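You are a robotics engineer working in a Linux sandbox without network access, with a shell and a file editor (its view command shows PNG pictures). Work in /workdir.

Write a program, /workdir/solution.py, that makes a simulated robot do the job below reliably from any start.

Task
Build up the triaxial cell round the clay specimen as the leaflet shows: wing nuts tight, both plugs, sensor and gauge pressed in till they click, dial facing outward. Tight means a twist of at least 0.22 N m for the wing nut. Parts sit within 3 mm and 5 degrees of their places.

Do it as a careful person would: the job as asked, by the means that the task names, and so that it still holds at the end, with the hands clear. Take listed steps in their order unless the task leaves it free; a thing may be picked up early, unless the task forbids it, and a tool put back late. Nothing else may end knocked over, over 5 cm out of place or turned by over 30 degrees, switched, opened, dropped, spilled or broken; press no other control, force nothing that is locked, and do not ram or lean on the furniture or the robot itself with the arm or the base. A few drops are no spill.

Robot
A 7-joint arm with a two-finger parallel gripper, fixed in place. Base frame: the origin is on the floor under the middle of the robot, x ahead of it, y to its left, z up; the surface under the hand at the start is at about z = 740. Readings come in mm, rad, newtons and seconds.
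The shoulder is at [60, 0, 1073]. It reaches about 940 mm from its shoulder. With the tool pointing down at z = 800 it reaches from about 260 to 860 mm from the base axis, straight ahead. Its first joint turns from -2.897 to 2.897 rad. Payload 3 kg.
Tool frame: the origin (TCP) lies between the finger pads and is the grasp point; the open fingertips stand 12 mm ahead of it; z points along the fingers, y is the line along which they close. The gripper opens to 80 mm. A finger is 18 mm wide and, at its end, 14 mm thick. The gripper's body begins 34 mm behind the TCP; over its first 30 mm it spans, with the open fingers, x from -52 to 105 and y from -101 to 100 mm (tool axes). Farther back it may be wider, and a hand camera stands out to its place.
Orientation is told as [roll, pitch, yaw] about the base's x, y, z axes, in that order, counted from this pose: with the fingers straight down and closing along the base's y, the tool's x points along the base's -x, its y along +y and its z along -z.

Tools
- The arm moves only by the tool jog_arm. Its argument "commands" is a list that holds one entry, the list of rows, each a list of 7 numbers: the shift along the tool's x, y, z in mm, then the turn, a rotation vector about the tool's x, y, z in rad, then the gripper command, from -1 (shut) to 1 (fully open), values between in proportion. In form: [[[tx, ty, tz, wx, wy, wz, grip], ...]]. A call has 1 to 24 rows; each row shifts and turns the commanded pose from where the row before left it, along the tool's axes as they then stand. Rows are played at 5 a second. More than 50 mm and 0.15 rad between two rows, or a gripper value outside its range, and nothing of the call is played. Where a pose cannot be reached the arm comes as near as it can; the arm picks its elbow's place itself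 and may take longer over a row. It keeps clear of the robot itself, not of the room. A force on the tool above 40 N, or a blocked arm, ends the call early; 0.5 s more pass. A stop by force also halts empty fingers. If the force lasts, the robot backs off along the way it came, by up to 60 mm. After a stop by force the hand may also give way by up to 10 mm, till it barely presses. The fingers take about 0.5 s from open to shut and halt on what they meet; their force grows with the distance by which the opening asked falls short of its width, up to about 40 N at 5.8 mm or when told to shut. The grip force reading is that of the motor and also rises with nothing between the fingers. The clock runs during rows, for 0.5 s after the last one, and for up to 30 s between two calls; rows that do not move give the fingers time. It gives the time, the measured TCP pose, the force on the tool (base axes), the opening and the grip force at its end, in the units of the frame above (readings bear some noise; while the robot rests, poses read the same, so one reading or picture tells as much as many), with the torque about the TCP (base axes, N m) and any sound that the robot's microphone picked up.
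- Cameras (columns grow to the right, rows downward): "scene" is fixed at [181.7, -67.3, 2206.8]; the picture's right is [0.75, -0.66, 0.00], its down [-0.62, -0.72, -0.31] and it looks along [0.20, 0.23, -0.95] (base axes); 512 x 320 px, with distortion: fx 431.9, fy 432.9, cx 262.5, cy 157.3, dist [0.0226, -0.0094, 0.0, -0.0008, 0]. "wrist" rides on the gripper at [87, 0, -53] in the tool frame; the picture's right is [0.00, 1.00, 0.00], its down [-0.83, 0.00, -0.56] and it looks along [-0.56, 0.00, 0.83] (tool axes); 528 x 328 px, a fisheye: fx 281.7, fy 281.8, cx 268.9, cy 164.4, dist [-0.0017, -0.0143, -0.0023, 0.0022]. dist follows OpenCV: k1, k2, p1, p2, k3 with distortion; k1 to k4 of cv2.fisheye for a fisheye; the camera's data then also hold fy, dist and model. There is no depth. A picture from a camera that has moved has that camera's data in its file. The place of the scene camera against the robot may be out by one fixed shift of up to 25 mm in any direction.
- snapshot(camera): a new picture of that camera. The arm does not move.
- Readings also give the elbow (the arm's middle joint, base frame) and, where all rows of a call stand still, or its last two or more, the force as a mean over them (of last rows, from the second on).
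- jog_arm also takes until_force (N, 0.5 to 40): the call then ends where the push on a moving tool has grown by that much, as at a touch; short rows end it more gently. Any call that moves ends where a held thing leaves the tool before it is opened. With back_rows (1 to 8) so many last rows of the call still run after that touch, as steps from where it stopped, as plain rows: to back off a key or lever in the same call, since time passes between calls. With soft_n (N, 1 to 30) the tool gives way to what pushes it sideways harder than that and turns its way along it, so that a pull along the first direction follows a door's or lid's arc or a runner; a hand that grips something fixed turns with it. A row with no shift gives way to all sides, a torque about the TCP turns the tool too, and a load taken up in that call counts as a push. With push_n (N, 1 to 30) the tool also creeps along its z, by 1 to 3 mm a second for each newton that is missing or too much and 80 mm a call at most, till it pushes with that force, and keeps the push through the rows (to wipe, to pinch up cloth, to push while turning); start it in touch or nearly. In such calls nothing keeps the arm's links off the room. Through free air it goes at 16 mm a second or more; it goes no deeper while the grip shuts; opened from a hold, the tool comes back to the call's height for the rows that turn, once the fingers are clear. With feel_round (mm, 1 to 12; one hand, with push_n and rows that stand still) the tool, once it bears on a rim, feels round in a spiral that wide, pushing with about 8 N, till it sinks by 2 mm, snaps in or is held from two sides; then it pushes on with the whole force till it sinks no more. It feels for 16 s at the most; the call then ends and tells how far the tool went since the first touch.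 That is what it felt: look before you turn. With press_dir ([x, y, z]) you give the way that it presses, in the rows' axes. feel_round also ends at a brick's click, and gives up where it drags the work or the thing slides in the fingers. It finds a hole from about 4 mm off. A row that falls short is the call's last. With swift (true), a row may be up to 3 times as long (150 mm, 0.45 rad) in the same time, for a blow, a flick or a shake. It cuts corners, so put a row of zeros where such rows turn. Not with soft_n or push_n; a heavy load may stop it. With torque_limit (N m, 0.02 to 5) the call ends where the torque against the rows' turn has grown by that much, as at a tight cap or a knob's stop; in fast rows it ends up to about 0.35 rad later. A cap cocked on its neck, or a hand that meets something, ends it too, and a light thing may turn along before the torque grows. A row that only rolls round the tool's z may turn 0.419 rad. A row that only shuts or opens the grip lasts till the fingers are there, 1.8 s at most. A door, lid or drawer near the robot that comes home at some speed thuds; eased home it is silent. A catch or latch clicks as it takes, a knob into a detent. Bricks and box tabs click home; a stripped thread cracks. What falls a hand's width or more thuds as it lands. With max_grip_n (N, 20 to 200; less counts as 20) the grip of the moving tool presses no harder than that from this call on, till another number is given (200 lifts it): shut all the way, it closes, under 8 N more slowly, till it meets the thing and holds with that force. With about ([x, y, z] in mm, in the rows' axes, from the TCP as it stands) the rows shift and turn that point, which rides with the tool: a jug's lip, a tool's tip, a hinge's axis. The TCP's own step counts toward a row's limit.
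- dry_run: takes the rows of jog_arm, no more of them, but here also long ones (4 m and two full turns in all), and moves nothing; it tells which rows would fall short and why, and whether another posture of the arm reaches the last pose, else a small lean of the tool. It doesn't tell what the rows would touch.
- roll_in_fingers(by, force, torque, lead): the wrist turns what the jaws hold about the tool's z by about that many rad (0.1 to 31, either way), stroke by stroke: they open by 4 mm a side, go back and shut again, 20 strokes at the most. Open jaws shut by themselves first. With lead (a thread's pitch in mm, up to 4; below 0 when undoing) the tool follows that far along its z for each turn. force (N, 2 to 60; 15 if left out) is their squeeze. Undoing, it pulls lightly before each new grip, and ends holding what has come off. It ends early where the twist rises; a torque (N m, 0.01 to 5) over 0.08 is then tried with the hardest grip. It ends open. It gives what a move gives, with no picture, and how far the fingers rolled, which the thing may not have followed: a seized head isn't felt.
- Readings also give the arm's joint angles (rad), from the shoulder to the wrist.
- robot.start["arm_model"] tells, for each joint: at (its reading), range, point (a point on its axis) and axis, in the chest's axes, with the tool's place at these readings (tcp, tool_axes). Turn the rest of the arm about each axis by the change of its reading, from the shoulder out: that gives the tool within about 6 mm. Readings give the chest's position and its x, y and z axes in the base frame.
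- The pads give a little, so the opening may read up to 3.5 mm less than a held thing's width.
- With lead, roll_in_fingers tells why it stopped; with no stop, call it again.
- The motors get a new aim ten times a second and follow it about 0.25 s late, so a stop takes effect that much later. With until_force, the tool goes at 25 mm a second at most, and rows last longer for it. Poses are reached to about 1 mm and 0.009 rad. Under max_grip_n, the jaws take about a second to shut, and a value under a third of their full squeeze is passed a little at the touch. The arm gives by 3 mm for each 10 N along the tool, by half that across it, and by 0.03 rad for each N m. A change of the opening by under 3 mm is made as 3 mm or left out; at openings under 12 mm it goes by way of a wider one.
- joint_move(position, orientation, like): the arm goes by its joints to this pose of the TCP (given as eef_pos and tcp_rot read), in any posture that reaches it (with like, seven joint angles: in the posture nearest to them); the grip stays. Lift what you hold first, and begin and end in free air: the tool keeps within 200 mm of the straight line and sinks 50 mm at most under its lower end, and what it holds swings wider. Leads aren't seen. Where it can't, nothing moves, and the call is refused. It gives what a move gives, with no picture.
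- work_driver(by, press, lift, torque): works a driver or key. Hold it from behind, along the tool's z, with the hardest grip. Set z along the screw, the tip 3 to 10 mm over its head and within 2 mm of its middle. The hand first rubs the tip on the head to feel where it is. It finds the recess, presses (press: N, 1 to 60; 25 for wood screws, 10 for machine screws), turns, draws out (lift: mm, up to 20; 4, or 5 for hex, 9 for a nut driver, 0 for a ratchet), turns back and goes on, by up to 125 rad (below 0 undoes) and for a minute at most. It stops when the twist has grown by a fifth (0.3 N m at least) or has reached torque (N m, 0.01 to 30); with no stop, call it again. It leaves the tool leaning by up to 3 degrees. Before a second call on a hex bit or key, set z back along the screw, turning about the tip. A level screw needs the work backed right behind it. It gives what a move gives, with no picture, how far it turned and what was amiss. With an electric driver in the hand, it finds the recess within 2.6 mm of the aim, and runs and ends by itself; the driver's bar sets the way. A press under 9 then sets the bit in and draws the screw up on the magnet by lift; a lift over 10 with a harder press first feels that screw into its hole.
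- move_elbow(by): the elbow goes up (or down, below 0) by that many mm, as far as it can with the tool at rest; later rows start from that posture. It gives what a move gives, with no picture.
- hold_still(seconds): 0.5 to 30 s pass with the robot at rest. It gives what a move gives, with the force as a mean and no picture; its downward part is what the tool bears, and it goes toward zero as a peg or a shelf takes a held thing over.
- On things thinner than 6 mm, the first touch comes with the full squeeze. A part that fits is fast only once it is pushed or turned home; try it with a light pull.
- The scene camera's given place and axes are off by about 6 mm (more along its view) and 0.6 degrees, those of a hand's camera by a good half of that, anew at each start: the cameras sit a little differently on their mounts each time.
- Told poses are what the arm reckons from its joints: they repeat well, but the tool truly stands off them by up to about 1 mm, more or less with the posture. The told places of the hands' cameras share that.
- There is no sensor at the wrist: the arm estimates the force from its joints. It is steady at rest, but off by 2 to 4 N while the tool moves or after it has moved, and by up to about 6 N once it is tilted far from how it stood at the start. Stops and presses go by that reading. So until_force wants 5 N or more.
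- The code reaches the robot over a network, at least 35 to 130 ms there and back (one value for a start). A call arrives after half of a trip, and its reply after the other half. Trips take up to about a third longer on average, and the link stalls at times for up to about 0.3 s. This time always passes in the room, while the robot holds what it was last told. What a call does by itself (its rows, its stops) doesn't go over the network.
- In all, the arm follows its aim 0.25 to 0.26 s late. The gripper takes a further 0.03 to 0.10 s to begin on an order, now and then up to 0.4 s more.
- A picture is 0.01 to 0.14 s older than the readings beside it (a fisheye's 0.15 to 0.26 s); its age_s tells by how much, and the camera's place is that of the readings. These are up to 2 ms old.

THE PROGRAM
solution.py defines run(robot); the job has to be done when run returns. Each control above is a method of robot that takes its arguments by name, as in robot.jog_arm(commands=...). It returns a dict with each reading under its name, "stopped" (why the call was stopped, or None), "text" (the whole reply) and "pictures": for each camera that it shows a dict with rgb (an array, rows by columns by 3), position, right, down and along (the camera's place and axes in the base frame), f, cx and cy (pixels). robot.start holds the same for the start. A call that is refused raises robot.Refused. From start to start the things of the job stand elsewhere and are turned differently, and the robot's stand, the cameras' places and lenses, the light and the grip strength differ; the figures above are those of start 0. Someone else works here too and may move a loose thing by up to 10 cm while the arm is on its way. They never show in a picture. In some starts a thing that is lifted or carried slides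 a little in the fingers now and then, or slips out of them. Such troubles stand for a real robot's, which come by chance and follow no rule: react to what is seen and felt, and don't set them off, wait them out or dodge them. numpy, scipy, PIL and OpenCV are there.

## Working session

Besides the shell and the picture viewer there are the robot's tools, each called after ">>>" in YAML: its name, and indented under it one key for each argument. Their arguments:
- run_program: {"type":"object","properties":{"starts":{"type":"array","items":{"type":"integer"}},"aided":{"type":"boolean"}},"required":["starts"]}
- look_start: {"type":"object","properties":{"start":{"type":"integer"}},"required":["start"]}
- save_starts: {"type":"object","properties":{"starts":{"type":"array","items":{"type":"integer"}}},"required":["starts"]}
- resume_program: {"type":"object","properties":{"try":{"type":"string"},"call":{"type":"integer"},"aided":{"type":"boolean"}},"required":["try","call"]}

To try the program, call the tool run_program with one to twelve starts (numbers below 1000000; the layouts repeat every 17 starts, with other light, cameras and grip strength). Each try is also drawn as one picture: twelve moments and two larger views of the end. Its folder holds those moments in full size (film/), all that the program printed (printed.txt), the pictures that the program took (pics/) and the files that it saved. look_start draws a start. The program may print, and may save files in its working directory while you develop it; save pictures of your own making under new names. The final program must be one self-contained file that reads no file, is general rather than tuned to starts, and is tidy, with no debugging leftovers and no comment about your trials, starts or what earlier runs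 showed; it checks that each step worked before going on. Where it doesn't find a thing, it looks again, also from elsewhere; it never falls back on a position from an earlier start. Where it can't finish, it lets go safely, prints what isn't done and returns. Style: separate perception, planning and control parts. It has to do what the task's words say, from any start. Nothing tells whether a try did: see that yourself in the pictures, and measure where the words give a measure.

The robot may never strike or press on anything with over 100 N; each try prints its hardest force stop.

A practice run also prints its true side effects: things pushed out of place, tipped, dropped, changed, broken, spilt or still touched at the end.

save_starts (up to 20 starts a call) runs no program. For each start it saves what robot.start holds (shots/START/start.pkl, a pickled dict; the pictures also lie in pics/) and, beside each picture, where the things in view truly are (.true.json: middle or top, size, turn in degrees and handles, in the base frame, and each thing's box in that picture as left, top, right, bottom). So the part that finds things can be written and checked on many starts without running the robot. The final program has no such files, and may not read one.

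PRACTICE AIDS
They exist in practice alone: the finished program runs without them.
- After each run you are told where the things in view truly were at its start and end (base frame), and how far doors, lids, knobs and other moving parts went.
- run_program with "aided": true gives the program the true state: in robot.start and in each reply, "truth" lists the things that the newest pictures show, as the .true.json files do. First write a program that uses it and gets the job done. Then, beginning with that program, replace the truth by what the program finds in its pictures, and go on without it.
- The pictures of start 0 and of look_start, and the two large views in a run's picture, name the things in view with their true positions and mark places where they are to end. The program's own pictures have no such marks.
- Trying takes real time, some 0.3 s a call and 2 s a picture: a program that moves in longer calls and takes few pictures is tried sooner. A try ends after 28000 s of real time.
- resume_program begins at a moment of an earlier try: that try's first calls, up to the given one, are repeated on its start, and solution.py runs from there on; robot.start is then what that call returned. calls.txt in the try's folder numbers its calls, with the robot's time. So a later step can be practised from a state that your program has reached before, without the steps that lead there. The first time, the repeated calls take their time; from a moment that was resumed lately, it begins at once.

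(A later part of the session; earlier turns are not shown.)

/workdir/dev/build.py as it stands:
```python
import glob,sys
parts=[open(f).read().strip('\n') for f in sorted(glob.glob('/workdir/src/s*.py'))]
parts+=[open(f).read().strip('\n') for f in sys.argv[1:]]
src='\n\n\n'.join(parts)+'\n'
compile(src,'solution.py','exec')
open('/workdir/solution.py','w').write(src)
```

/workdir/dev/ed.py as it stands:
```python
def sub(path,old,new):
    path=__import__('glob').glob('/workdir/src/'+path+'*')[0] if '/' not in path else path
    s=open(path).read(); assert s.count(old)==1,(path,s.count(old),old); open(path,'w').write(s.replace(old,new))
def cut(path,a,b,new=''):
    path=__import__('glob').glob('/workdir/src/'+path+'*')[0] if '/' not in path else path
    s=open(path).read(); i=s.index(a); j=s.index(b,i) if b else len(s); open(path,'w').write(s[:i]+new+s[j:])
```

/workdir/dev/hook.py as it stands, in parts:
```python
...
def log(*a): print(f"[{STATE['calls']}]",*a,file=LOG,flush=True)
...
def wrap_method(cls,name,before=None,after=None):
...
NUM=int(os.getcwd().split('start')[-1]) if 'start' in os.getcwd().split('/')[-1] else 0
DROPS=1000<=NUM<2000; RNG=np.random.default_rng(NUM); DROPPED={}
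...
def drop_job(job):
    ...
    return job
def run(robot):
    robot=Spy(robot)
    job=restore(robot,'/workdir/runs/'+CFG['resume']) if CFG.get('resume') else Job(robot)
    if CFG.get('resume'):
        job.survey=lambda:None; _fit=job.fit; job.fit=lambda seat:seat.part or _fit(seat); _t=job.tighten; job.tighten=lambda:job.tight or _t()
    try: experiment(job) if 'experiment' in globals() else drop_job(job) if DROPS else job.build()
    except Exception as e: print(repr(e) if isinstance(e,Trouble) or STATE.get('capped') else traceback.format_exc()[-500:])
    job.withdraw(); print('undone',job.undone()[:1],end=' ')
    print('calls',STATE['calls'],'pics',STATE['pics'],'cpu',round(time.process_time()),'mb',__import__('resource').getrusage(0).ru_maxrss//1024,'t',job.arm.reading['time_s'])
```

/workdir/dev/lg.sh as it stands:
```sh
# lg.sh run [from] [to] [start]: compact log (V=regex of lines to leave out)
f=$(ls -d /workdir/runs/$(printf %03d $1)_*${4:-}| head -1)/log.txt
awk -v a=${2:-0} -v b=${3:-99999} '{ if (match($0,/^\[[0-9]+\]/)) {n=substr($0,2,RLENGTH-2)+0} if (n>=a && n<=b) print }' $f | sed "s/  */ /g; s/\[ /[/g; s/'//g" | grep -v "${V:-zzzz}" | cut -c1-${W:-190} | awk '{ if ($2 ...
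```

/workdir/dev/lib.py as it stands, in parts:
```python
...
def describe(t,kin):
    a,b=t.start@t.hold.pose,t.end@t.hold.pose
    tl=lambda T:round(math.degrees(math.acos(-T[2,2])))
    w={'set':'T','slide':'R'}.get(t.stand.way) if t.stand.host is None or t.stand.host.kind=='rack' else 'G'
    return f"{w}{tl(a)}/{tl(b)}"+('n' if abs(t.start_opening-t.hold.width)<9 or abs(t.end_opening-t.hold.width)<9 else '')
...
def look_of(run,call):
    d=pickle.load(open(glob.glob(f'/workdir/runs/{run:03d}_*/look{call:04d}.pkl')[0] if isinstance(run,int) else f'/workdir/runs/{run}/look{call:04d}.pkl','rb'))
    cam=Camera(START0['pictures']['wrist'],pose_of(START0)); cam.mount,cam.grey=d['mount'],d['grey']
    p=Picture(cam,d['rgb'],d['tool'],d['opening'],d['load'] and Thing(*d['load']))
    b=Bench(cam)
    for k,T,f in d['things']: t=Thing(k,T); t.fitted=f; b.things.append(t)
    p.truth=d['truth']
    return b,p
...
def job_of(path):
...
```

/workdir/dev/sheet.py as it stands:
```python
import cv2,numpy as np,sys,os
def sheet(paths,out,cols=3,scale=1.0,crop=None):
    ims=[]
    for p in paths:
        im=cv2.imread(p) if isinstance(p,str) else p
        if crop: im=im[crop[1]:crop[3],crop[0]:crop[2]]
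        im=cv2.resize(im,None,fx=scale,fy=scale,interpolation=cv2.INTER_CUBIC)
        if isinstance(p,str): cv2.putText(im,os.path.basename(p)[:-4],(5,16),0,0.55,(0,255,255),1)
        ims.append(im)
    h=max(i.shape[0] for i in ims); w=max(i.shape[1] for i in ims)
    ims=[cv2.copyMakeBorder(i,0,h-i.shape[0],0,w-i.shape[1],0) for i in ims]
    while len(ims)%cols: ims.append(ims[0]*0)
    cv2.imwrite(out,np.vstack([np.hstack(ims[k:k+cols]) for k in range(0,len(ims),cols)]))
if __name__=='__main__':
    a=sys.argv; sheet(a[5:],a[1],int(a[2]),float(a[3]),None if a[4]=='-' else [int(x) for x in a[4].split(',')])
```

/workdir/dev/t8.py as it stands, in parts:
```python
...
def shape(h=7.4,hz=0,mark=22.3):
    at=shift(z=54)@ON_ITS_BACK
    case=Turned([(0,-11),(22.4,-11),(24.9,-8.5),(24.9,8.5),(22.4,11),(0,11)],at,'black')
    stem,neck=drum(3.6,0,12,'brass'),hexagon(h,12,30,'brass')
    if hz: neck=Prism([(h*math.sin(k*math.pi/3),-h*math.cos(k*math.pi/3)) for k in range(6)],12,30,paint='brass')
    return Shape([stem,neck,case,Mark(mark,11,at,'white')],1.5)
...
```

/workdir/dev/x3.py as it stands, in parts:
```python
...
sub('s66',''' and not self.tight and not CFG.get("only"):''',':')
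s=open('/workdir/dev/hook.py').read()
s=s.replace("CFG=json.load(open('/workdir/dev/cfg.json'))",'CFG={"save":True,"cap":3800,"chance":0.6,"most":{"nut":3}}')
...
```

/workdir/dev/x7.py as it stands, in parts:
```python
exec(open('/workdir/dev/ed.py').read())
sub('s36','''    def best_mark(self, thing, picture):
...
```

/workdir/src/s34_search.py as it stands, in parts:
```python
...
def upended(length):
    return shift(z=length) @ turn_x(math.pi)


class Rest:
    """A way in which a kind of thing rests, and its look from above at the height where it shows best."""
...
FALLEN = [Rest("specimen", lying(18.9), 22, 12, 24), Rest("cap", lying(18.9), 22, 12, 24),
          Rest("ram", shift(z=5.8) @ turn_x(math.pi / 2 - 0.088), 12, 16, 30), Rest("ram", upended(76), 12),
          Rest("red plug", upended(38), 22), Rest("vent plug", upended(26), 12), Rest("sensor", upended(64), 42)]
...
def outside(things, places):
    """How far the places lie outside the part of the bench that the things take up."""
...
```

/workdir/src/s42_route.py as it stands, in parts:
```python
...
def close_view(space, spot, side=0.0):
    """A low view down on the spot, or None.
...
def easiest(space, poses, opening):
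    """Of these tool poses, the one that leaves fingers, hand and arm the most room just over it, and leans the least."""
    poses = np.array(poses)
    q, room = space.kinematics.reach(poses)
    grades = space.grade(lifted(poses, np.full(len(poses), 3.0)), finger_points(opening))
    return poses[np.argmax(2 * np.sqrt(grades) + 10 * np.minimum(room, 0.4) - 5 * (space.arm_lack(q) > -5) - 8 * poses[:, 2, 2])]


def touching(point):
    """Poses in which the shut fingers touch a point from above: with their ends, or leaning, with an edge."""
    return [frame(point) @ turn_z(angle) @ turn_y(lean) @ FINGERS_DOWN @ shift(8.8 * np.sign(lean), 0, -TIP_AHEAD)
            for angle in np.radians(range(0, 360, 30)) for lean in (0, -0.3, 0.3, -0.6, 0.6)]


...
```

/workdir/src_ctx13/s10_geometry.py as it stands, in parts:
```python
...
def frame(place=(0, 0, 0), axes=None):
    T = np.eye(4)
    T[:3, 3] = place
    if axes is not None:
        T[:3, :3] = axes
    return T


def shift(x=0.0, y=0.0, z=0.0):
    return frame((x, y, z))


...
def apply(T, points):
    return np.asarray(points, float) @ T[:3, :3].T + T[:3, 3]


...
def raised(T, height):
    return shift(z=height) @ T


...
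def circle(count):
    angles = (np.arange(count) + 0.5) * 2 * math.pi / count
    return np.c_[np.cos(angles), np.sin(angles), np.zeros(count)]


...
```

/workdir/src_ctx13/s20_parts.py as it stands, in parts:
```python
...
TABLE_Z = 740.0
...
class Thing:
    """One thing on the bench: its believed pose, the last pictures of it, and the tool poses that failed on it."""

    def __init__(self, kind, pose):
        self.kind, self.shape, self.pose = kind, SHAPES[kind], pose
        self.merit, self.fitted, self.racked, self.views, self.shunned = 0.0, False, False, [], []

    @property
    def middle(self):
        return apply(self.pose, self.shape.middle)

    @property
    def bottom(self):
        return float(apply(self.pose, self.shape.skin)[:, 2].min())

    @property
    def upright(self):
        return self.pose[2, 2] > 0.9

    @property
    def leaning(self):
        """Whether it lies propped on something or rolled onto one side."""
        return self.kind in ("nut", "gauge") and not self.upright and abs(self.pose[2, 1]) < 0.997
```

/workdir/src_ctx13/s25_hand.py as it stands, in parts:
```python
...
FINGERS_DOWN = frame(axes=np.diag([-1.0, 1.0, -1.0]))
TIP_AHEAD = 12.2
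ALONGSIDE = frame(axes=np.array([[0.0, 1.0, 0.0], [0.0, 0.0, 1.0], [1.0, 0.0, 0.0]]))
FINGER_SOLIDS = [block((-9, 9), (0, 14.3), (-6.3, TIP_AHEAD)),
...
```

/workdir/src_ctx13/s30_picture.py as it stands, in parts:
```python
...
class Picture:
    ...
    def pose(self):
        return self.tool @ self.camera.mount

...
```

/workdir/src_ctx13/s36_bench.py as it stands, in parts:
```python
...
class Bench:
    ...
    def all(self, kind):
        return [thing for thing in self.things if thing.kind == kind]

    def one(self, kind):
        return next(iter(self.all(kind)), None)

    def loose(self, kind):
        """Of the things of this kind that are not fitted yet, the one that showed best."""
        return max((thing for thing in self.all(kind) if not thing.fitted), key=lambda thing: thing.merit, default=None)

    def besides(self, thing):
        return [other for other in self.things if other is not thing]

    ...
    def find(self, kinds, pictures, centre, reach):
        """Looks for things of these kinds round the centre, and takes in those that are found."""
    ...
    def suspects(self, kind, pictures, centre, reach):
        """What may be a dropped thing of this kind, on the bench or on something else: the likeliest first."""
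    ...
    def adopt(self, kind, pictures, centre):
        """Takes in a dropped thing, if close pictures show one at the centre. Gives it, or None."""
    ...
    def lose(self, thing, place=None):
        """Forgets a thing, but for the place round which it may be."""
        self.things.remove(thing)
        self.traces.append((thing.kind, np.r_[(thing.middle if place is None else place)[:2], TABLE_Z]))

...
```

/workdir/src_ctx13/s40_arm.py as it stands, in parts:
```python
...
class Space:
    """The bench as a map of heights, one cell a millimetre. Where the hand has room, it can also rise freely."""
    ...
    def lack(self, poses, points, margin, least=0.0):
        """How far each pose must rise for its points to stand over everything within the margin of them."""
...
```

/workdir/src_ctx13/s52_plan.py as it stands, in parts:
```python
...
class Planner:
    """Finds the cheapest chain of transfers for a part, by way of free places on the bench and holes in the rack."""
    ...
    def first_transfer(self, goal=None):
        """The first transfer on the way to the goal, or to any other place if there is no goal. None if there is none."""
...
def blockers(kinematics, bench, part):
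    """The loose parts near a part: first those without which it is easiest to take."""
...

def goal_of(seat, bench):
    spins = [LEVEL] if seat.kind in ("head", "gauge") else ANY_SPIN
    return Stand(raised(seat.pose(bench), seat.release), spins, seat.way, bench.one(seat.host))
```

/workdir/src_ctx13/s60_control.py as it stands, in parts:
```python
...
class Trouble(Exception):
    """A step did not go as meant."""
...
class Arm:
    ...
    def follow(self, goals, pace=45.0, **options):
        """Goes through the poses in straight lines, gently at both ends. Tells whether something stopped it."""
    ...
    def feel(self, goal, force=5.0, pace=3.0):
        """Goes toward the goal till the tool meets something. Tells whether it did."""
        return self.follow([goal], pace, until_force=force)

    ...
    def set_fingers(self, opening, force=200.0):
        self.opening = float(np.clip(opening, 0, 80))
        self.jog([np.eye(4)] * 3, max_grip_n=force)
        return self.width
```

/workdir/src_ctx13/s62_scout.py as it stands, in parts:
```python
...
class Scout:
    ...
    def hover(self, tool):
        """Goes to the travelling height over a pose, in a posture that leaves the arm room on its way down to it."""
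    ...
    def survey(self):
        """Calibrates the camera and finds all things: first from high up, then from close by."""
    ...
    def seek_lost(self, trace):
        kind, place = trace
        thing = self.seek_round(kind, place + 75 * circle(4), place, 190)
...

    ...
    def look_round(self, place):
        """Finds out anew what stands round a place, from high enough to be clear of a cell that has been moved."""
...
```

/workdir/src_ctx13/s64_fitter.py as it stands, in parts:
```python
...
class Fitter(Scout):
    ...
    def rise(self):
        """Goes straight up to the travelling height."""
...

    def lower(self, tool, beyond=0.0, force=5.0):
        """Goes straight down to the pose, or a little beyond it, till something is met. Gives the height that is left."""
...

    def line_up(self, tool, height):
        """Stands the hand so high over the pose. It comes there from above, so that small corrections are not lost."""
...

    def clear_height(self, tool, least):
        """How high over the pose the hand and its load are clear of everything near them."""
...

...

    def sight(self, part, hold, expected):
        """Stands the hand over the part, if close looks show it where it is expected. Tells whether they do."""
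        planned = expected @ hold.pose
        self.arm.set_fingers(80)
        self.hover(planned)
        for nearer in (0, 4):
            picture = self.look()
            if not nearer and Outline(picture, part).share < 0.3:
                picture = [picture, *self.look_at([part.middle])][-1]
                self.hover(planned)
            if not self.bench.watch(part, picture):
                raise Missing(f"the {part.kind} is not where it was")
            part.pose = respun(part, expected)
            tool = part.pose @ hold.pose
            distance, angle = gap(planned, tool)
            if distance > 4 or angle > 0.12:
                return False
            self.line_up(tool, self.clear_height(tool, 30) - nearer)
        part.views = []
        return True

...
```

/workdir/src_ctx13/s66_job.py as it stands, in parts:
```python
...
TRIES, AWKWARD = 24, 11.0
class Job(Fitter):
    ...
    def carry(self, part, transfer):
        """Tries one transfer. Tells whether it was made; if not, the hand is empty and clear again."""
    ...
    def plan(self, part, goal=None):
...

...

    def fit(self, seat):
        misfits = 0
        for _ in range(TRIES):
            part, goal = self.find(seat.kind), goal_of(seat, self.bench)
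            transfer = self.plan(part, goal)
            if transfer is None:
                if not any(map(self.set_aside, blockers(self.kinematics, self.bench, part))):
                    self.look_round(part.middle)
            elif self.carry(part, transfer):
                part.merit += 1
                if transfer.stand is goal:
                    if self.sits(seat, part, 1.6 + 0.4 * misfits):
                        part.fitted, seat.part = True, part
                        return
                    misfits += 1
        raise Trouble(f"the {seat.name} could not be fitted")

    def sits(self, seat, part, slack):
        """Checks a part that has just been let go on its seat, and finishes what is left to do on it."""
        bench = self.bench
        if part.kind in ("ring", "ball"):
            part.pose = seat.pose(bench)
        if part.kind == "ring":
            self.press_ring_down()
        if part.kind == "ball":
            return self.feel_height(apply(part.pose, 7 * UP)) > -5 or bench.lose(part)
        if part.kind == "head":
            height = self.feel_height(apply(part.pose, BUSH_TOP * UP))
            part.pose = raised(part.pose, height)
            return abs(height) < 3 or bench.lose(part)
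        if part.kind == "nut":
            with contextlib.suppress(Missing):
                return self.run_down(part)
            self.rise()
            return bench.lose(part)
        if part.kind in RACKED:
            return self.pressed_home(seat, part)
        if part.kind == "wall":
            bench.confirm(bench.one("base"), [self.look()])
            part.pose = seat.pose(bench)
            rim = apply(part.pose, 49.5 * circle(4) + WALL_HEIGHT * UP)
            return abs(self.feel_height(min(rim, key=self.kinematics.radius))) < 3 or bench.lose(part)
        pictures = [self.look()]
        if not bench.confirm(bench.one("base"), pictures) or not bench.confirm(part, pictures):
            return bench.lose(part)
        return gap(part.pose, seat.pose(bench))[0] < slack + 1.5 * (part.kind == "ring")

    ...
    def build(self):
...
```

```bash
cd /workdir; cat > /tmp/e2.py <<'E'
exec(open('/workdir/dev/ed.py').read())
sub('s25','TIP_AHEAD = 12.2\n','TIP_AHEAD, CAMERA_PLACE = 12.2, (87.0, 0.0, -53.0)\n')
sub('s52','''def goal_of(seat, bench):''','''def way_out(space, bench, part):
    """The level shift that takes a part most freely into the open, and not toward the bench's edge."""
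    ways = 45 * circle(24)
    freedom = sum(space.lack([frame(share * way) @ part.pose for way in ways], part.shape.skin, margin) < 2
                  for share in (0.1, 0.3, 0.6, 1.0) for margin in space.MARGINS)
    return ways[np.argmax(freedom - 0.1 * np.maximum(outside(bench.footprint, part.middle + ways) + 30, 0))]


def goal_of(seat, bench):''')
sub('s64','''    def sight(self, part, hold, expected):''','''    def drag(self, part):
        """Draws a part that the fingers cannot get round into the open, with the shut fingers pressed on its top."""
        space = self.space(part)
        tool = easiest(space, touching(np.r_[part.middle[:2], part.top]), 0)
        self.hover(tool)
        self.arm.set_fingers(0)
        self.line_up(tool, self.clear_height(tool, 18))
        self.lower(tool, part.top - part.bottom - 3)
        self.arm.follow([raised(self.arm.aim, -2.0)])
        self.arm.feel(frame(way_out(space, self.bench, part)) @ self.arm.aim, 15.0, 4.0)

    def sight(self, part, hold, expected):''')
sub('s20','''    @property
    def upright(self):''','''    @property
    def top(self):
        return float(apply(self.pose, self.shape.skin)[:, 2].max())

    @property
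    def upright(self):''')
cut('s66','    def fit(self, seat):','    def sits','''    def work_loose(self, part):
        """For a part that will not be taken: drags it elsewhere if it lies low, and then looks for it anew."""
        if part.racked or part.top > TABLE_Z + 50 or part not in self.bench.things:
            self.look_round(part.middle)
            return
        with contextlib.suppress(Trouble):
            self.drag(part)
        self.bench.lose(part)
        self.rise()
        self.seek_lost(self.bench.traces[-1])

    def fit(self, seat):
        misfits = failures = 0
        for _ in range(TRIES):
            part, goal = self.find(seat.kind), goal_of(seat, self.bench)
            transfer = self.plan(part, goal)
            if transfer and self.carry(part, transfer):
                part.merit, failures = part.merit + 1, 0
                if transfer.stand is goal:
                    if self.sits(seat, part, 1.6 + 0.4 * misfits):
                        part.fitted, seat.part = True, part
                        return
                    misfits += 1
            elif transfer:
                failures += 1
            elif not any(map(self.set_aside, blockers(self.kinematics, self.bench, part))):
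                failures += 3
                self.look_round(part.middle)
            if failures > 4 and self.bench.loose(seat.kind):
                self.work_loose(self.bench.loose(seat.kind))
                failures = 0
        raise Trouble(f"the {seat.name} could not be fitted")

''')
sub('s66','''        if part.racked or part.top > TABLE_Z + 50 or part not in self.bench.things:
            self.look_round(part.middle)
            return
''','''        if part.racked or part.top > TABLE_Z + 50 or part.kind == "ball":
            return
''')
sub('s66','''        """For a part that will not be taken: drags it elsewhere if it lies low, and then looks for it anew."""''','''        """Drags a part that will not be taken to another place, if it lies low, and looks for it anew."""''')
E
python3 /tmp/e2.py; cat > dev/t45.py <<'E'
exec(open('/workdir/dev/lib.py').read())
kin=job_of('045_start1018/cp777.pkl').kinematics
# upended plug: found and planned?
P=[look_of('045_start1018',c) for c in (2133,2137,2141,2145,2149,2153,2157) if os.path.exists(f'/workdir/runs/045_start1018/look{c:04d}.pkl')]
b=P[-1][0]; b.footprint=job_of('045_start1018/cp777.pkl').bench.footprint
print([(round(m,2),t.middle,t.pose[2,2]) for m,t in b.suspects('red plug',[p for _,p in P[:-3]],np.array([481.2,269.5,740]),190)[:3]])
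t=b.adopt('red plug',[p for _,p in P[-3:]],np.array([544,139,759.])); print(t and (t.middle,t.merit,t.pose[2,:3]))
for kind,L in (('red plug',38),('vent plug',26),('sensor',64),('ram',76)):
    b.things=[x for x in b.things if x.kind!=kind and np.linalg.norm((x.middle-(544,139,0))[:2])>5]
    t=Thing(kind,shift(544,139,740)@upended(L)); b.things.append(t)
    t0=time.time(); pl=Planner(Space(kin,b.besides(t)),b,t); tr=pl.first_transfer(None)
    print(kind,len(pl.holds),tr and (describe(tr,kin),round(tr.cost),tr.hold.exact,tr.hold.width,tr.hold.pose[:3,3],tr.end[2,:3]),round(time.time()-t0,1))
# cramped nut
b,p=look_of('045_start1013',1106); j=job_of('045_start1013/cp1012.pkl'); b.footprint=j.bench.footprint
t=b.loose('nut'); sp=Space(j.kinematics,b.besides(t)); print(t.middle,way_out(sp,b,t),b.one('rack').pose[:2,0],b.one('rack').middle)
# hidden ram
b,p=look_of('045_start1013',1517); sp=Space(j.kinematics,b.things)
for side in (-.9,0,.9):
    v=close_view(sp,np.array([708.5,-128.2,749]),side); print(v[:3,3],apply(v,CAMERA_PLACE),b.one('base').middle)
E
python3 dev/t45.py
```

```text
[(np.float64(0.52), array([543.84, 139.04, 760.5 ]), np.float64(-0.9999999999999999)), (np.float64(0.18), array([554.27, 132.99, 750.  ]), np.float64(1.4234202409097345e-10)), (np.float64(0.18), array([554.27, 132.99, 750.  ]), np.float64(-1.0520785210359209e-10))]
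(array([543.97, 139.02, 760.5 ]), np.float64(1.5875098857144607), array([ 0., -0., -1.]))
red plug 53 ('T60/30', 19, False, 20, array([ 0.  , -5.97,  1.5 ]), array([ 0., -1.,  0.])) 2.1
vent plug 41 ('T60/30', 24, False, 16, array([-0.01, -7.97,  0.15]), array([ 0., -1.,  0.])) 1.4
sensor 56 ('T60/30', 19, False, 22, array([ 0.  , -4.97, 25.32]), array([ 0., -1.,  0.])) 2.3
ram 56 None 1.0
[ 549.79 -213.91  751.9 ] [-35.7   27.39   0.  ] [-0.01 -1.  ] [ 592.32 -344.43  752.  ]
[ 708.5 -128.2  981.6] [ 642.24 -184.58 1034.6 ] [605.28 -54.8  836.25]
[ 708.5  -128.2   980.81] [ 625.51 -154.32 1033.81] [605.28 -54.8  836.25]
[ 708.5 -128.2  981.6] [ 710.61  -41.23 1034.6 ] [605.28 -54.8  836.25]
```

```bash
cd /workdir; python3 - <<'E'
exec(open('/workdir/dev/ed.py').read())
sub('s34',''', Rest("ram", upended(76), 12),''',',')
sub('dev/hook.py','''def run(robot):''','''def drag_job(job):
    job.survey()
    for kind in ('nut','gauge','red plug','sensor'):
        p=job.bench.loose(kind); was=p.middle; job.work_loose(p); q=max(job.bench.all(kind),key=lambda t:t.merit); log('DRAGGED',kind,was,q.middle-was)
    job.survey=lambda:None; job.build()
wrap_method(Job,'work_loose',lambda s,p:(log('WORK LOOSE',p.kind,p.middle),print('W',p.kind,end=' ')))
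def run(robot):''')
sub('dev/hook.py',"drop_job(job) if DROPS else","drop_job(job) if DROPS else drag_job(job) if 2000<=NUM<3000 else")
E
ls runs/041_start88 | grep -v "^look\|^cp"; tail -c 600 runs/041_start88/printed.txt; du -sh runs; df -h /workdir | tail -1
```

```text
calls.txt
film
film.png
log.txt
pics
printed.txt
solution.py
undone [] calls 1392 pics 166 cpu 265 mb 337 t 2415.8
10G	runs
/dev/vda        252G   12G   70G  15% /
```

```bash
cd /workdir; python3 dev/build.py dev/hook.py
```

```text
(no output)
```

>>> run_program:
  starts: [103,106,110,111,112,113,115,117,2006]
  aided: true

```text
start 103: the program ran to its end; ended at 2788 s after 1651 calls; force stops 0; side effects: none; picture: runs/046_start103/film.png
truly, at the start (base frame, mm): cell base middle [585.0, 388.0, 837.0], turned -46.0 degrees; red sealing ring middle [256.0, 430.0, 759.0], turned -46.0 degrees; porous disc middle [141.0, 500.0, 760.0], turned -46.0 degrees; clay specimen middle [799.0, 7.0, 778.0], turned 127.0 degrees; porous disc middle [193.0, 549.0, 760.0], turned -46.0 degrees; brass loading cap middle [599.0, 139.0, 750.0], turned -41.0 degrees; steel ball middle [805.0, 178.0, 747.0], turned 151.0 degrees; clear cell wall middle [415.0, 505.0, 812.0], turned -53.0 degrees; blue cell head middle [446.0, 680.0, 763.0], turned -140.0 degrees; loading ram middle [834.0, -61.0, 778.0], turned -92.0 degrees; wing nut middle [554.0, 88.0, 749.0], turned 138.0 degrees; wing nut middle [899.0, -44.0, 749.0], turned 83.0 degrees; wing nut middle [703.0, -11.0, 749.0], turned -159.0 degrees; wing nut middle [521.0, 222.0, 749.0], turned -115.0 degrees; yellow vent plug middle [734.0, -57.0, 748.0], turned 26.0 degrees; blue pressure sensor middle [699.0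, 291.0, 751.0], turned 81.0 degrees
truly, at the end (base frame, mm): cell base middle [585.0, 388.0, 837.0], turned -46.0 degrees; red sealing ring middle [604.0, 406.0, 764.0], turned -78.0 degrees; clear cell wall middle [604.0, 405.0, 839.0], turned -70.0 degrees; blue cell head middle [604.0, 406.0, 929.0], turned -46.0 degrees; loading ram middle [605.0, 406.0, 947.0], turned -44.0 degrees; wing nut middle [605.0, 481.0, 936.0], turned -79.0 degrees; wing nut middle [602.0, 331.0, 936.0], turned -89.0 degrees; wing nut middle [529.0, 407.0, 936.0], turned -45.0 degrees; wing nut middle [679.0, 404.0, 936.0], turned -135.0 degrees; yellow vent plug middle [578.0, 381.0, 929.0], turned -16.0 degrees; blue pressure sensor middle [482.0, 365.0, 798.0], turned 132.0 degrees; pressure gauge middle [520.0, 325.0, 806.0], turned -46.0 degrees; red blanking plug middle [558.0, 286.0, 785.0], turned -62.0 degrees; ribbed parts board middle [219.0, 470.0, 748.0], turned -46.0 degrees; ball holder middle [670.0, 111.0, 748.0], turned -45.0 degrees; drilled parts block middle [753.0, 152.0, 752.0], turned -45.0 degrees
771 ipped out of the fingers; 1398 the gauge does not go in; 1464 the gauge does not go in; 1495 auge is not where it was; undone [] calls 1651 pics 197 cpu 383 mb 344 t 2787.6

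start 106: the program ran to its end; ended at 2640 s after 1486 calls; force stops 1, the hardest at 40 N; side effects: none; picture: runs/046_start106/film.png
truly, at the start (base frame, mm): cell base middle [474.0, 356.0, 837.0], turned 104.0 degrees; red sealing ring middle [218.0, 411.0, 759.0], turned -46.0 degrees; porous disc middle [102.0, 479.0, 760.0], turned -46.0 degrees; clay specimen middle [704.0, 282.0, 778.0], turned -156.0 degrees; porous disc middle [154.0, 529.0, 760.0], turned -46.0 degrees; brass loading cap middle [360.0, 199.0, 750.0], turned 19.0 degrees; steel ball middle [713.0, -88.0, 747.0], turned 140.0 degrees; clear cell wall middle [331.0, 518.0, 812.0], turned -52.0 degrees; blue cell head middle [363.0, 715.0, 763.0], turned 23.0 degrees; loading ram middle [909.0, 43.0, 778.0], turned 177.0 degrees; wing nut middle [550.0, 79.0, 749.0], turned 105.0 degrees; wing nut middle [538.0, 182.0, 749.0], turned -141.0 degrees; wing nut middle [815.0, -67.0, 749.0], turned -1.0 degrees; wing nut middle [855.0, 76.0, 749.0], turned 121.0 degrees; yellow vent plug middle [453.0, 53.0, 748.0], turned -174.0 degrees; blue pressure sensor middle [745.0, 153.0, 751.0], turned 125.0 degrees
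truly, at the end (base frame, mm): cell base middle [474.0, 356.0, 837.0], turned 104.0 degrees; red sealing ring middle [449.0, 350.0, 764.0], turned -32.0 degrees; porous disc middle [448.0, 351.0, 876.0], turned -62.0 degrees; clay specimen middle [448.0, 350.0, 835.0], turned 98.0 degrees; porous disc middle [449.0, 351.0, 793.0], turned -62.0 degrees; brass loading cap middle [450.0, 351.0, 890.0], turned 2.0 degrees; clear cell wall middle [448.0, 350.0, 839.0], turned -46.0 degrees; blue cell head middle [448.0, 350.0, 929.0], turned 104.0 degrees; loading ram middle [448.0, 350.0, 947.0], turned 39.0 degrees; wing nut middle [488.0, 414.0, 936.0], turned -131.0 degrees; wing nut middle [385.0, 389.0, 936.0], turned 49.0 degrees; wing nut middle [409.0, 286.0, 936.0], turned 165.0 degrees; wing nut middle [512.0, 311.0, 936.0], turned 104.0 degrees; yellow vent plug middle [484.0, 359.0, 929.0], turned 28.0 degrees; blue pressure sensor middle [574.0, 324.0, 798.0], turned -68.0 degrees; pressure gauge middle [561.0, 377.0, 806.0], turned 103.0 degrees
462 ipped out of the fingers; 619 ipped out of the fingers; 1342 ipped out of the fingers; undone [] calls 1486 pics 184 cpu 407 mb 341 t 2640.2

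start 110: the program ran to its end; ended at 2544 s after 1282 calls; force stops 1, the hardest at 40 N; side effects: none; picture: runs/046_start110/film.png
truly, at the start (base frame, mm): cell base middle [533.0, 392.0, 837.0], turned -45.0 degrees; red sealing ring middle [268.0, 430.0, 759.0], turned -53.0 degrees; porous disc middle [161.0, 513.0, 760.0], turned -53.0 degrees; clay specimen middle [785.0, -43.0, 778.0], turned -47.0 degrees; porous disc middle [219.0, 556.0, 760.0], turned -53.0 degrees; brass loading cap middle [542.0, 217.0, 750.0], turned -9.0 degrees; steel ball middle [755.0, -3.0, 747.0], turned -15.0 degrees; clear cell wall middle [609.0, 601.0, 812.0], turned 102.0 degrees; blue cell head middle [279.0, 732.0, 763.0], turned 57.0 degrees; loading ram middle [698.0, 65.0, 778.0], turned -149.0 degrees; wing nut middle [443.0, 247.0, 749.0], turned 64.0 degrees; wing nut middle [720.0, 324.0, 749.0], turned -86.0 degrees; wing nut middle [738.0, 42.0, 749.0], turned 36.0 degrees; wing nut middle [558.0, 98.0, 749.0], turned -27.0 degrees; yellow vent plug middle [659.0, 8.0, 748.0], turned -52.0 degrees; blue pressure sensor middle [622.0, -20.0, 751.0], turned -79.0 degrees
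truly, at the end (base frame, mm): cell base middle [533.0, 392.0, 837.0], turned -45.0 degrees; red sealing ring middle [552.0, 410.0, 764.0], turned -159.0 degrees; porous disc middle [552.0, 411.0, 793.0], turned -173.0 degrees; clay specimen middle [553.0, 411.0, 835.0], turned -1.0 degrees; clear cell wall middle [551.0, 411.0, 839.0], turned -80.0 degrees; blue cell head middle [552.0, 410.0, 929.0], turned -45.0 degrees; loading ram middle [698.0, 65.0, 778.0], turned -149.0 degrees; wing nut middle [627.0, 410.0, 937.0], turned -119.0 degrees; wing nut middle [591.0, 94.0, 749.0], turned -88.0 degrees; wing nut middle [738.0, 42.0, 749.0], turned 36.0 degrees; wing nut middle [566.0, 108.0, 749.0], turned 16.0 degrees; yellow vent plug middle [659.0, 8.0, 748.0], turned -52.0 degrees; blue pressure sensor middle [622.0, -20.0, 751.0], turned -79.0 degrees; pressure gauge middle [641.0, 140.0, 758.0], turned -167.0 degrees; red blanking plug middle [639.0, -62.0, 750.0], turned 174.0 degrees; ball holder middle [674.0, 152.0, 748.0], turned -32.0 degrees
270 ipped out of the fingers; 374 wall is not where it was; 612 gers did not get the nut; 658 gers did not get the nut; 704 gers did not get the nut; W nut 810 gers did not get the nut; 861 gers did not get the nut; 947 f the fingers at the nut; W nut 1032 f the fingers at the nut; 1067 f the fingers at the nut; W nut 1136 f the fingers at the nut; 1163 f the fingers at the nut; 1191 f the fingers at the nut; 1217 f the fingers at the nut; W nut 1280 ut 2 could not be fitted; Trouble('the wing nut 2 could not be fitted')
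undone ['wing nut 2'] calls 1282 pics 226 cpu 988 mb 337 t 2544.1

start 111: the program ran to its end; ended at 265 s after 170 calls; force stops 0; side effects: none; picture: runs/046_start111/film.png
truly, at the start (base frame, mm): cell base middle [493.0, 437.0, 837.0], turned 124.0 degrees; red sealing ring middle [184.0, 507.0, 759.0], turned -42.0 degrees; porous disc middle [63.0, 566.0, 760.0], turned -42.0 degrees; clay specimen middle [735.0, -15.0, 778.0], turned 147.0 degrees; porous disc middle [111.0, 620.0, 760.0], turned -42.0 degrees; brass loading cap middle [549.0, 260.0, 750.0], turned 29.0 degrees; clear cell wall middle [476.0, 672.0, 812.0], turned 136.0 degrees; blue cell head middle [270.0, 769.0, 763.0], turned 61.0 degrees; loading ram middle [685.0, 403.0, 778.0], turned -7.0 degrees; wing nut middle [461.0, 206.0, 749.0], turned 61.0 degrees; wing nut middle [695.0, 116.0, 749.0], turned -29.0 degrees; wing nut middle [627.0, -2.0, 749.0], turned 54.0 degrees; wing nut middle [905.0, 121.0, 749.0], turned -166.0 degrees; yellow vent plug middle [559.0, 191.0, 748.0], turned 171.0 degrees; blue pressure sensor middle [737.0, 273.0, 751.0], turned -111.0 degrees; pressure gauge middle [603.0, 83.0, 751.0], turned -4.0 degrees
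truly, at the end (base frame, mm): cell base middle [493.0, 437.0, 837.0], turned 124.0 degrees; red sealing ring middle [471.0, 423.0, 765.0], turned -112.0 degrees; porous disc middle [63.0, 566.0, 760.0], turned -42.0 degrees; clay specimen middle [735.0, -15.0, 778.0], turned 147.0 degrees; porous disc middle [111.0, 620.0, 760.0], turned -42.0 degrees; brass loading cap middle [549.0, 260.0, 750.0], turned 29.0 degrees; steel ball middle [825.0, 212.0, 747.0], turned -64.0 degrees; clear cell wall middle [476.0, 672.0, 812.0], turned 136.0 degrees; blue cell head middle [270.0, 769.0, 763.0], turned 61.0 degrees; loading ram middle [685.0, 403.0, 778.0], turned -7.0 degrees; wing nut middle [461.0, 206.0, 749.0], turned 61.0 degrees; wing nut middle [695.0, 116.0, 749.0], turned -29.0 degrees; wing nut middle [627.0, -2.0, 749.0], turned 54.0 degrees; wing nut middle [905.0, 121.0, 749.0], turned -166.0 degrees; yellow vent plug middle [559.0, 191.0, 748.0], turned 171.0 degrees; blue pressure sensor middle [737.0, 273.0, 751.0], turned -111.0 degrees
168 t go down round the boss; Trouble('the ring does not go down round the boss')
undone ['sealing ring'] calls 170 pics 36 cpu 147 mb 337 t 264.7

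start 112: the program ran to its end; ended at 752 s after 591 calls; force stops 0; side effects: none; picture: runs/046_start112/film.png
truly, at the start (base frame, mm): cell base middle [605.0, -55.0, 837.0], turned -96.0 degrees; red sealing ring middle [482.0, 247.0, 759.0], turned -88.0 degrees; porous disc middle [442.0, 376.0, 760.0], turned -88.0 degrees; clay specimen middle [620.0, -541.0, 778.0], turned 5.0 degrees; porous disc middle [514.0, 378.0, 760.0], turned -88.0 degrees; brass loading cap middle [479.0, 106.0, 750.0], turned -71.0 degrees; steel ball middle [488.0, -456.0, 747.0], turned 175.0 degrees; clear cell wall middle [637.0, 173.0, 812.0], turned 3.0 degrees; blue cell head middle [674.0, 365.0, 763.0], turned -52.0 degrees; loading ram middle [715.0, -487.0, 778.0], turned 8.0 degrees; wing nut middle [412.0, 18.0, 749.0], turned -44.0 degrees; wing nut middle [446.0, -528.0, 749.0], turned 103.0 degrees; wing nut middle [424.0, -72.0, 749.0], turned -17.0 degrees; wing nut middle [409.0, -441.0, 749.0], turned 10.0 degrees; yellow vent plug middle [571.0, -493.0, 748.0], turned -24.0 degrees; blue pressure sensor middle [360.0, -297.0, 751.0], turned 115.0 degrees
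truly, at the end (base frame, mm): cell base middle [605.0, -55.0, 837.0], turned -96.0 degrees; red sealing ring middle [631.0, -58.0, 764.0], turned -125.0 degrees; clay specimen middle [632.0, -58.0, 835.0], turned 136.0 degrees; brass loading cap middle [631.0, -58.0, 890.0], turned -91.0 degrees; clear cell wall middle [631.0, -58.0, 839.0], turned -6.0 degrees; blue cell head middle [674.0, 365.0, 763.0], turned -52.0 degrees; loading ram middle [715.0, -487.0, 778.0], turned 8.0 degrees; wing nut middle [412.0, 18.0, 749.0], turned -44.0 degrees; wing nut middle [446.0, -528.0, 749.0], turned 103.0 degrees; wing nut middle [424.0, -72.0, 749.0], turned -17.0 degrees; wing nut middle [409.0, -441.0, 749.0], turned 10.0 degrees; yellow vent plug middle [571.0, -493.0, 748.0], turned -24.0 degrees; blue pressure sensor middle [360.0, -297.0, 751.0], turned 115.0 degrees; pressure gauge middle [693.0, -287.0, 751.0], turned 162.0 degrees; red blanking plug middle [678.0, -369.0, 750.0], turned -7.0 degrees; ribbed parts board middle [480.0, 302.0, 748.0], turned -88.0 degrees
589 ll is nowhere to be seen; Trouble('the wall is nowhere to be seen')
undone ['cell wall'] calls 591 pics 121 cpu 184 mb 348 t 751.9

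start 113: the program ran to its end; ended at 813 s after 638 calls; force stops 0; side effects: none; picture: runs/046_start113/film.png
truly, at the start (base frame, mm): cell base middle [490.0, -96.0, 837.0], turned -105.0 degrees; red sealing ring middle [406.0, 135.0, 759.0], turned -79.0 degrees; porous disc middle [345.0, 255.0, 760.0], turned -79.0 degrees; clay specimen middle [315.0, -107.0, 778.0], turned 101.0 degrees; porous disc middle [416.0, 269.0, 760.0], turned -79.0 degrees; brass loading cap middle [343.0, -351.0, 750.0], turned -69.0 degrees; steel ball middle [599.0, -435.0, 747.0], turned 69.0 degrees; clear cell wall middle [571.0, 111.0, 812.0], turned -36.0 degrees; blue cell head middle [639.0, 314.0, 763.0], turned -7.0 degrees; loading ram middle [418.0, -288.0, 778.0], turned -5.0 degrees; wing nut middle [550.0, -374.0, 749.0], turned -122.0 degrees; wing nut middle [605.0, -321.0, 749.0], turned -94.0 degrees; wing nut middle [340.0, -427.0, 749.0], turned 80.0 degrees; wing nut middle [595.0, -567.0, 749.0], turned -154.0 degrees; yellow vent plug middle [446.0, -478.0, 748.0], turned 81.0 degrees; blue pressure sensor middle [401.0, -567.0, 751.0], turned -109.0 degrees
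truly, at the end (base frame, mm): cell base middle [490.0, -96.0, 837.0], turned -105.0 degrees; red sealing ring middle [516.0, -103.0, 765.0], turned 42.0 degrees; porous disc middle [516.0, -103.0, 876.0], turned -139.0 degrees; clay specimen middle [516.0, -102.0, 835.0], turned 39.0 degrees; porous disc middle [515.0, -103.0, 793.0], turned -94.0 degrees; brass loading cap middle [516.0, -102.0, 890.0], turned 6.0 degrees; steel ball middle [599.0, -435.0, 747.0], turned 69.0 degrees; clear cell wall middle [571.0, 111.0, 812.0], turned -36.0 degrees; blue cell head middle [639.0, 314.0, 763.0], turned -7.0 degrees; loading ram middle [418.0, -288.0, 778.0], turned -5.0 degrees; wing nut middle [550.0, -374.0, 749.0], turned -122.0 degrees; wing nut middle [605.0, -321.0, 749.0], turned -94.0 degrees; wing nut middle [340.0, -427.0, 749.0], turned 80.0 degrees; wing nut middle [595.0, -567.0, 749.0], turned -154.0 degrees; yellow vent plug middle [446.0, -478.0, 748.0], turned 81.0 degrees; blue pressure sensor middle [401.0, -567.0, 751.0], turned -109.0 degrees
W ball W ball W ball W ball W ball W ball W ball W ball W ball W ball W ball W ball 636 ball could not be fitted; Trouble('the ball could not be fitted')
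undone ['ball'] calls 638 pics 133 cpu 188 mb 345 t 812.5

start 115: the program ran to its end; ended at 2503 s after 1525 calls; force stops 1, the hardest at 40 N; side effects: none; picture: runs/046_start115/film.png
truly, at the start (base frame, mm): cell base middle [396.0, 402.0, 837.0], turned -46.0 degrees; red sealing ring middle [159.0, 434.0, 759.0], turned -36.0 degrees; porous disc middle [32.0, 480.0, 760.0], turned -36.0 degrees; clay specimen middle [645.0, 231.0, 778.0], turned -134.0 degrees; porous disc middle [74.0, 538.0, 760.0], turned -36.0 degrees; brass loading cap middle [214.0, 289.0, 750.0], turned -118.0 degrees; steel ball middle [327.0, 154.0, 747.0], turned 178.0 degrees; clear cell wall middle [272.0, 554.0, 812.0], turned -87.0 degrees; blue cell head middle [175.0, 784.0, 763.0], turned -82.0 degrees; loading ram middle [486.0, 299.0, 778.0], turned -24.0 degrees; wing nut middle [609.0, 279.0, 749.0], turned -92.0 degrees; wing nut middle [453.0, 90.0, 749.0], turned -3.0 degrees; wing nut middle [527.0, 107.0, 749.0], turned -14.0 degrees; wing nut middle [609.0, -49.0, 749.0], turned -88.0 degrees; yellow vent plug middle [361.0, 119.0, 748.0], turned -42.0 degrees; blue pressure sensor middle [563.0, 36.0, 751.0], turned 164.0 degrees
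truly, at the end (base frame, mm): cell base middle [396.0, 402.0, 837.0], turned -46.0 degrees; red sealing ring middle [415.0, 420.0, 764.0], turned -67.0 degrees; clear cell wall middle [415.0, 420.0, 839.0], turned -113.0 degrees; blue cell head middle [415.0, 421.0, 929.0], turned -47.0 degrees; loading ram middle [416.0, 421.0, 947.0], turned 64.0 degrees; wing nut middle [417.0, 495.0, 936.0], turned 8.0 degrees; wing nut middle [490.0, 418.0, 936.0], turned -75.0 degrees; wing nut middle [413.0, 345.0, 936.0], turned -6.0 degrees; wing nut middle [340.0, 422.0, 936.0], turned 61.0 degrees; yellow vent plug middle [389.0, 395.0, 929.0], turned -106.0 degrees; blue pressure sensor middle [293.0, 380.0, 798.0], turned 174.0 degrees; pressure gauge middle [331.0, 340.0, 806.0], turned -46.0 degrees; red blanking plug middle [369.0, 300.0, 785.0], turned -48.0 degrees; ribbed parts board middle [114.0, 466.0, 748.0], turned -36.0 degrees; ball holder middle [493.0, 146.0, 748.0], turned -45.0 degrees
374 ipped out of the fingers; 421 ipped out of the fingers; 469 ipped out of the fingers; 1463 he sensor does not go in; undone [] calls 1525 pics 185 cpu 275 mb 337 t 2503.1

start 117: the program ran to its end; ended at 2402 s after 1367 calls; force stops 0; side effects: none; picture: runs/046_start117/film.png
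truly, at the start (base frame, mm): cell base middle [520.0, 436.0, 837.0], turned 153.0 degrees; red sealing ring middle [212.0, 493.0, 759.0], turned -51.0 degrees; porous disc middle [102.0, 572.0, 760.0], turned -51.0 degrees; clay specimen middle [766.0, -96.0, 778.0], turned 176.0 degrees; porous disc middle [158.0, 617.0, 760.0], turned -51.0 degrees; brass loading cap middle [297.0, 303.0, 750.0], turned -125.0 degrees; steel ball middle [667.0, -119.0, 747.0], turned -93.0 degrees; clear cell wall middle [365.0, 577.0, 812.0], turned -39.0 degrees; blue cell head middle [233.0, 711.0, 763.0], turned 41.0 degrees; loading ram middle [864.0, 70.0, 778.0], turned 36.0 degrees; wing nut middle [430.0, 257.0, 749.0], turned -25.0 degrees; wing nut middle [694.0, 248.0, 749.0], turned -16.0 degrees; wing nut middle [652.0, -37.0, 749.0], turned -175.0 degrees; wing nut middle [547.0, 64.0, 749.0], turned -57.0 degrees; yellow vent plug middle [689.0, 193.0, 748.0], turned -79.0 degrees; blue pressure sensor middle [757.0, -2.0, 751.0], turned 50.0 degrees
truly, at the end (base frame, mm): cell base middle [520.0, 436.0, 837.0], turned 153.0 degrees; red sealing ring middle [508.0, 413.0, 764.0], turned 177.0 degrees; clay specimen middle [509.0, 413.0, 835.0], turned -30.0 degrees; clear cell wall middle [508.0, 412.0, 839.0], turned -49.0 degrees; blue cell head middle [508.0, 413.0, 929.0], turned 153.0 degrees; loading ram middle [864.0, 70.0, 778.0], turned 36.0 degrees; wing nut middle [691.0, 25.0, 752.0], turned 105.0 degrees; wing nut middle [436.0, 390.0, 937.0], turned -103.0 degrees; wing nut middle [579.0, 436.0, 936.0], turned -177.0 degrees; wing nut middle [531.0, 342.0, 937.0], turned -108.0 degrees; yellow vent plug middle [689.0, 193.0, 748.0], turned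 -79.0 degrees; blue pressure sensor middle [757.0, -2.0, 751.0], turned 50.0 degrees; pressure gauge middle [817.0, -18.0, 751.0], turned -172.0 degrees; red blanking plug middle [821.0, 107.0, 750.0], turned -122.0 degrees; leaflet middle [869.0, 262.0, 873.0], turned -45.0 degrees; drilled parts block middle [669.0, 157.0, 752.0], turned -47.0 degrees
398 ipped out of the fingers; 492 ipped out of the fingers; 572 gers did not get the nut; 827 ipped out of the fingers; 872 gers did not get the nut; 925 ipped out of the fingers; 1365 ut is nowhere to be seen; Trouble('the nut is nowhere to be seen')
undone ['wing nut 4'] calls 1367 pics 239 cpu 722 mb 368 t 2401.4

start 2006: the program ran to its end; ended at 2939 s after 1744 calls; force stops 0; side effects: none; picture: runs/046_start2006/film.png
truly, at the start (base frame, mm): cell base middle [525.0, 409.0, 837.0], turned -48.0 degrees; red sealing ring middle [258.0, 420.0, 759.0], turned -30.0 degrees; porous disc middle [127.0, 454.0, 760.0], turned -30.0 degrees; clay specimen middle [702.0, 251.0, 778.0], turned 102.0 degrees; porous disc middle [163.0, 516.0, 760.0], turned -30.0 degrees; brass loading cap middle [358.0, 318.0, 750.0], turned -173.0 degrees; steel ball middle [513.0, 168.0, 747.0], turned -83.0 degrees; clear cell wall middle [420.0, 578.0, 812.0], turned -26.0 degrees; blue cell head middle [232.0, 706.0, 763.0], turned -21.0 degrees; loading ram middle [298.0, 259.0, 778.0], turned 156.0 degrees; wing nut middle [481.0, 99.0, 749.0], turned 35.0 degrees; wing nut middle [878.0, 74.0, 749.0], turned -13.0 degrees; wing nut middle [758.0, -42.0, 749.0], turned 4.0 degrees; wing nut middle [801.0, 122.0, 749.0], turned -176.0 degrees; yellow vent plug middle [362.0, 158.0, 748.0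], turned -82.0 degrees; blue pressure sensor middle [579.0, 265.0, 751.0], turned -142.0 degrees
truly, at the end (base frame, mm): cell base middle [524.0, 409.0, 837.0], turned -48.0 degrees; red sealing ring middle [543.0, 427.0, 764.0], turned -48.0 degrees; clear cell wall middle [544.0, 426.0, 839.0], turned -42.0 degrees; blue cell head middle [543.0, 426.0, 929.0], turned -48.0 degrees; loading ram middle [543.0, 427.0, 947.0], turned 151.0 degrees; wing nut middle [469.0, 429.0, 936.0], turned -51.0 degrees; wing nut middle [540.0, 351.0, 936.0], turned -102.0 degrees; wing nut middle [547.0, 501.0, 936.0], turned -88.0 degrees; wing nut middle [618.0, 423.0, 936.0], turned -159.0 degrees; yellow vent plug middle [516.0, 402.0, 929.0], turned -102.0 degrees; blue pressure sensor middle [421.0, 388.0, 798.0], turned 143.0 degrees; pressure gauge middle [458.0, 348.0, 806.0], turned -47.0 degrees; red blanking plug middle [495.0, 307.0, 785.0], turned -75.0 degrees; ribbed parts board middle [210.0, 447.0, 748.0], turned -30.0 degrees; ball holder middle [599.0, 111.0, 748.0], turned -45.0 degrees; drilled parts block middle [670.0, 144.0, 752.0], turned -49.0 degrees
W nut W gauge W red plug W sensor 565 head is not where it was; 675 gers did not get the nut; 1664 he fingers at the sensor; undone [] calls 1744 pics 229 cpu 479 mb 345 t 2938.5
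```

```bash
cd /workdir; N=30 W=170 bash dev/lg.sh 46 130 200 111; echo; grep -n "survey missing" runs/046_start11[23]/log.txt | cut -c1-330; V="confirm" N=12 W=170 bash dev/lg.sh 46 300 420 112;  V="confirm" N=8 W=170 bash dev/lg.sh 46 300 420 113
```

```text
[133] confirm ring 0.58 moved [-0.2 0.3 -0. ] 0.001 TB [0.1 -0.5 -0.5] t0 y-42
[136] confirm ring 0.86 moved [-0.3 -0.2 0. ] 0.008 TB [0.4 -0.3 -0.5] t0 y-42 | L-0.2 [-0.40.5]
[142] picked True 65.3
[147] in hand ring TB [-0.2 -0.5 0.2] t0 y-113
[147] confirm base 0.28 moved [0. -0.2 -0. ] 0.001 TB [0. -0.3 0.7] t0 y124
[150] in hand ring TB [-0.2 0.1 -0.6] t0 y-113
[150] confirm base 0.41 moved [-0.1 -0.1 0. ] 0.0 TB [0.2 -0.3 0.7] t0 y124 | L-0.6 [0.30.6]
[160] jog_ until_force=12.0 [470.9 423.1 789.5] F [-0.2, 1.2, -0.6] w 80.0 [stopped in row 12: touch] | L3.3 [-0.30.2]
[164] move by=300 [471.4 422.8 912.4] F [0.7, 2.7, -1.1] w 80.0 [out of reach, approached as far as the arm can: row 1]
[167] jog_ until_force=12.0 [471.4 423.8 786.5] F [-0.7, 1.5, 1.1] w 80.0 [stopped in row 13: touch] | L0.3 [0.20.9]
[168] TROUBLE sits the ring does not go down round the boss

runs/046_start112/log.txt:1:[132] survey missing [] base0.57 leaf0.75 rack0.66 tray0.33 head0.69 ring0.68 disc0.89 disc0.87 cap0.75 spec0.66 hold0.62 gaug0.46 red 0.44 vent0.44 sens0.39 nut0.46 nut0.44 nut0.43 nut0.17 wall0.14 ram0.30 ball0.36
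runs/046_start113/log.txt:1:[128] survey missing [] base0.58 leaf0.76 rack0.70 tray0.39 head0.82 ring0.78 disc0.90 disc0.86 cap0.82 spec0.82 hold0.64 vent0.49 sens0.48 red 0.43 gaug0.36 nut0.41 nut0.33 nut0.32 wall0.26 nut0.14 ram0.36 ball0.42
 | L0.3 [0.20.4]
[313] picked True 12.7
[318] in hand ball TB [-0.3 -0.3 0.4] t1 y-115
[322] in hand ball TB [-0.1 -0.1 0.4] t1 y-115 | L0.0 [0.0.4] | L1.2 [-0.4-0.1]
[333] SITS True [0. 0. 0.]
[333] CHECKPOINT ball t 485.0 cpu 151
[333] PICK wall [637. 173. 812.5] cost 14 tilt 0 0 -> slide base w 66.3 True 50.9 | L0.1 [0.7-0.3]
[349] picked True 65.3
[354] in hand wall TB [0.6 0.2 0.7] t0 y-5
[357] in hand wall TB [0.5 0.2 -0.1] t0 y-5 | L0.0 [0.30.1] | L4.9 [0.2-0.
[371] LOSE wall [631.1 -58.1 839.5]
[371] SITS None [0. 0. 0.]
 | L0.0 [-0.20.2]
[308] picked True 37.7
[313] in hand cap TB [0.2 0. 0.2] t0 y6
[317] in hand cap TB [0.4 -0.6 0.3] t0 y6 | L0.0 [0.6-0.3]
[324] SITS True [0.3 0.2 0. ]
[324] CHECKPOINT loading cap t 501.9 cpu 155
[324] LOOK ROUND [252.4 -25.5 747. ]
[337] LOOK ROUND [252.4 -25.5 747. ]
```

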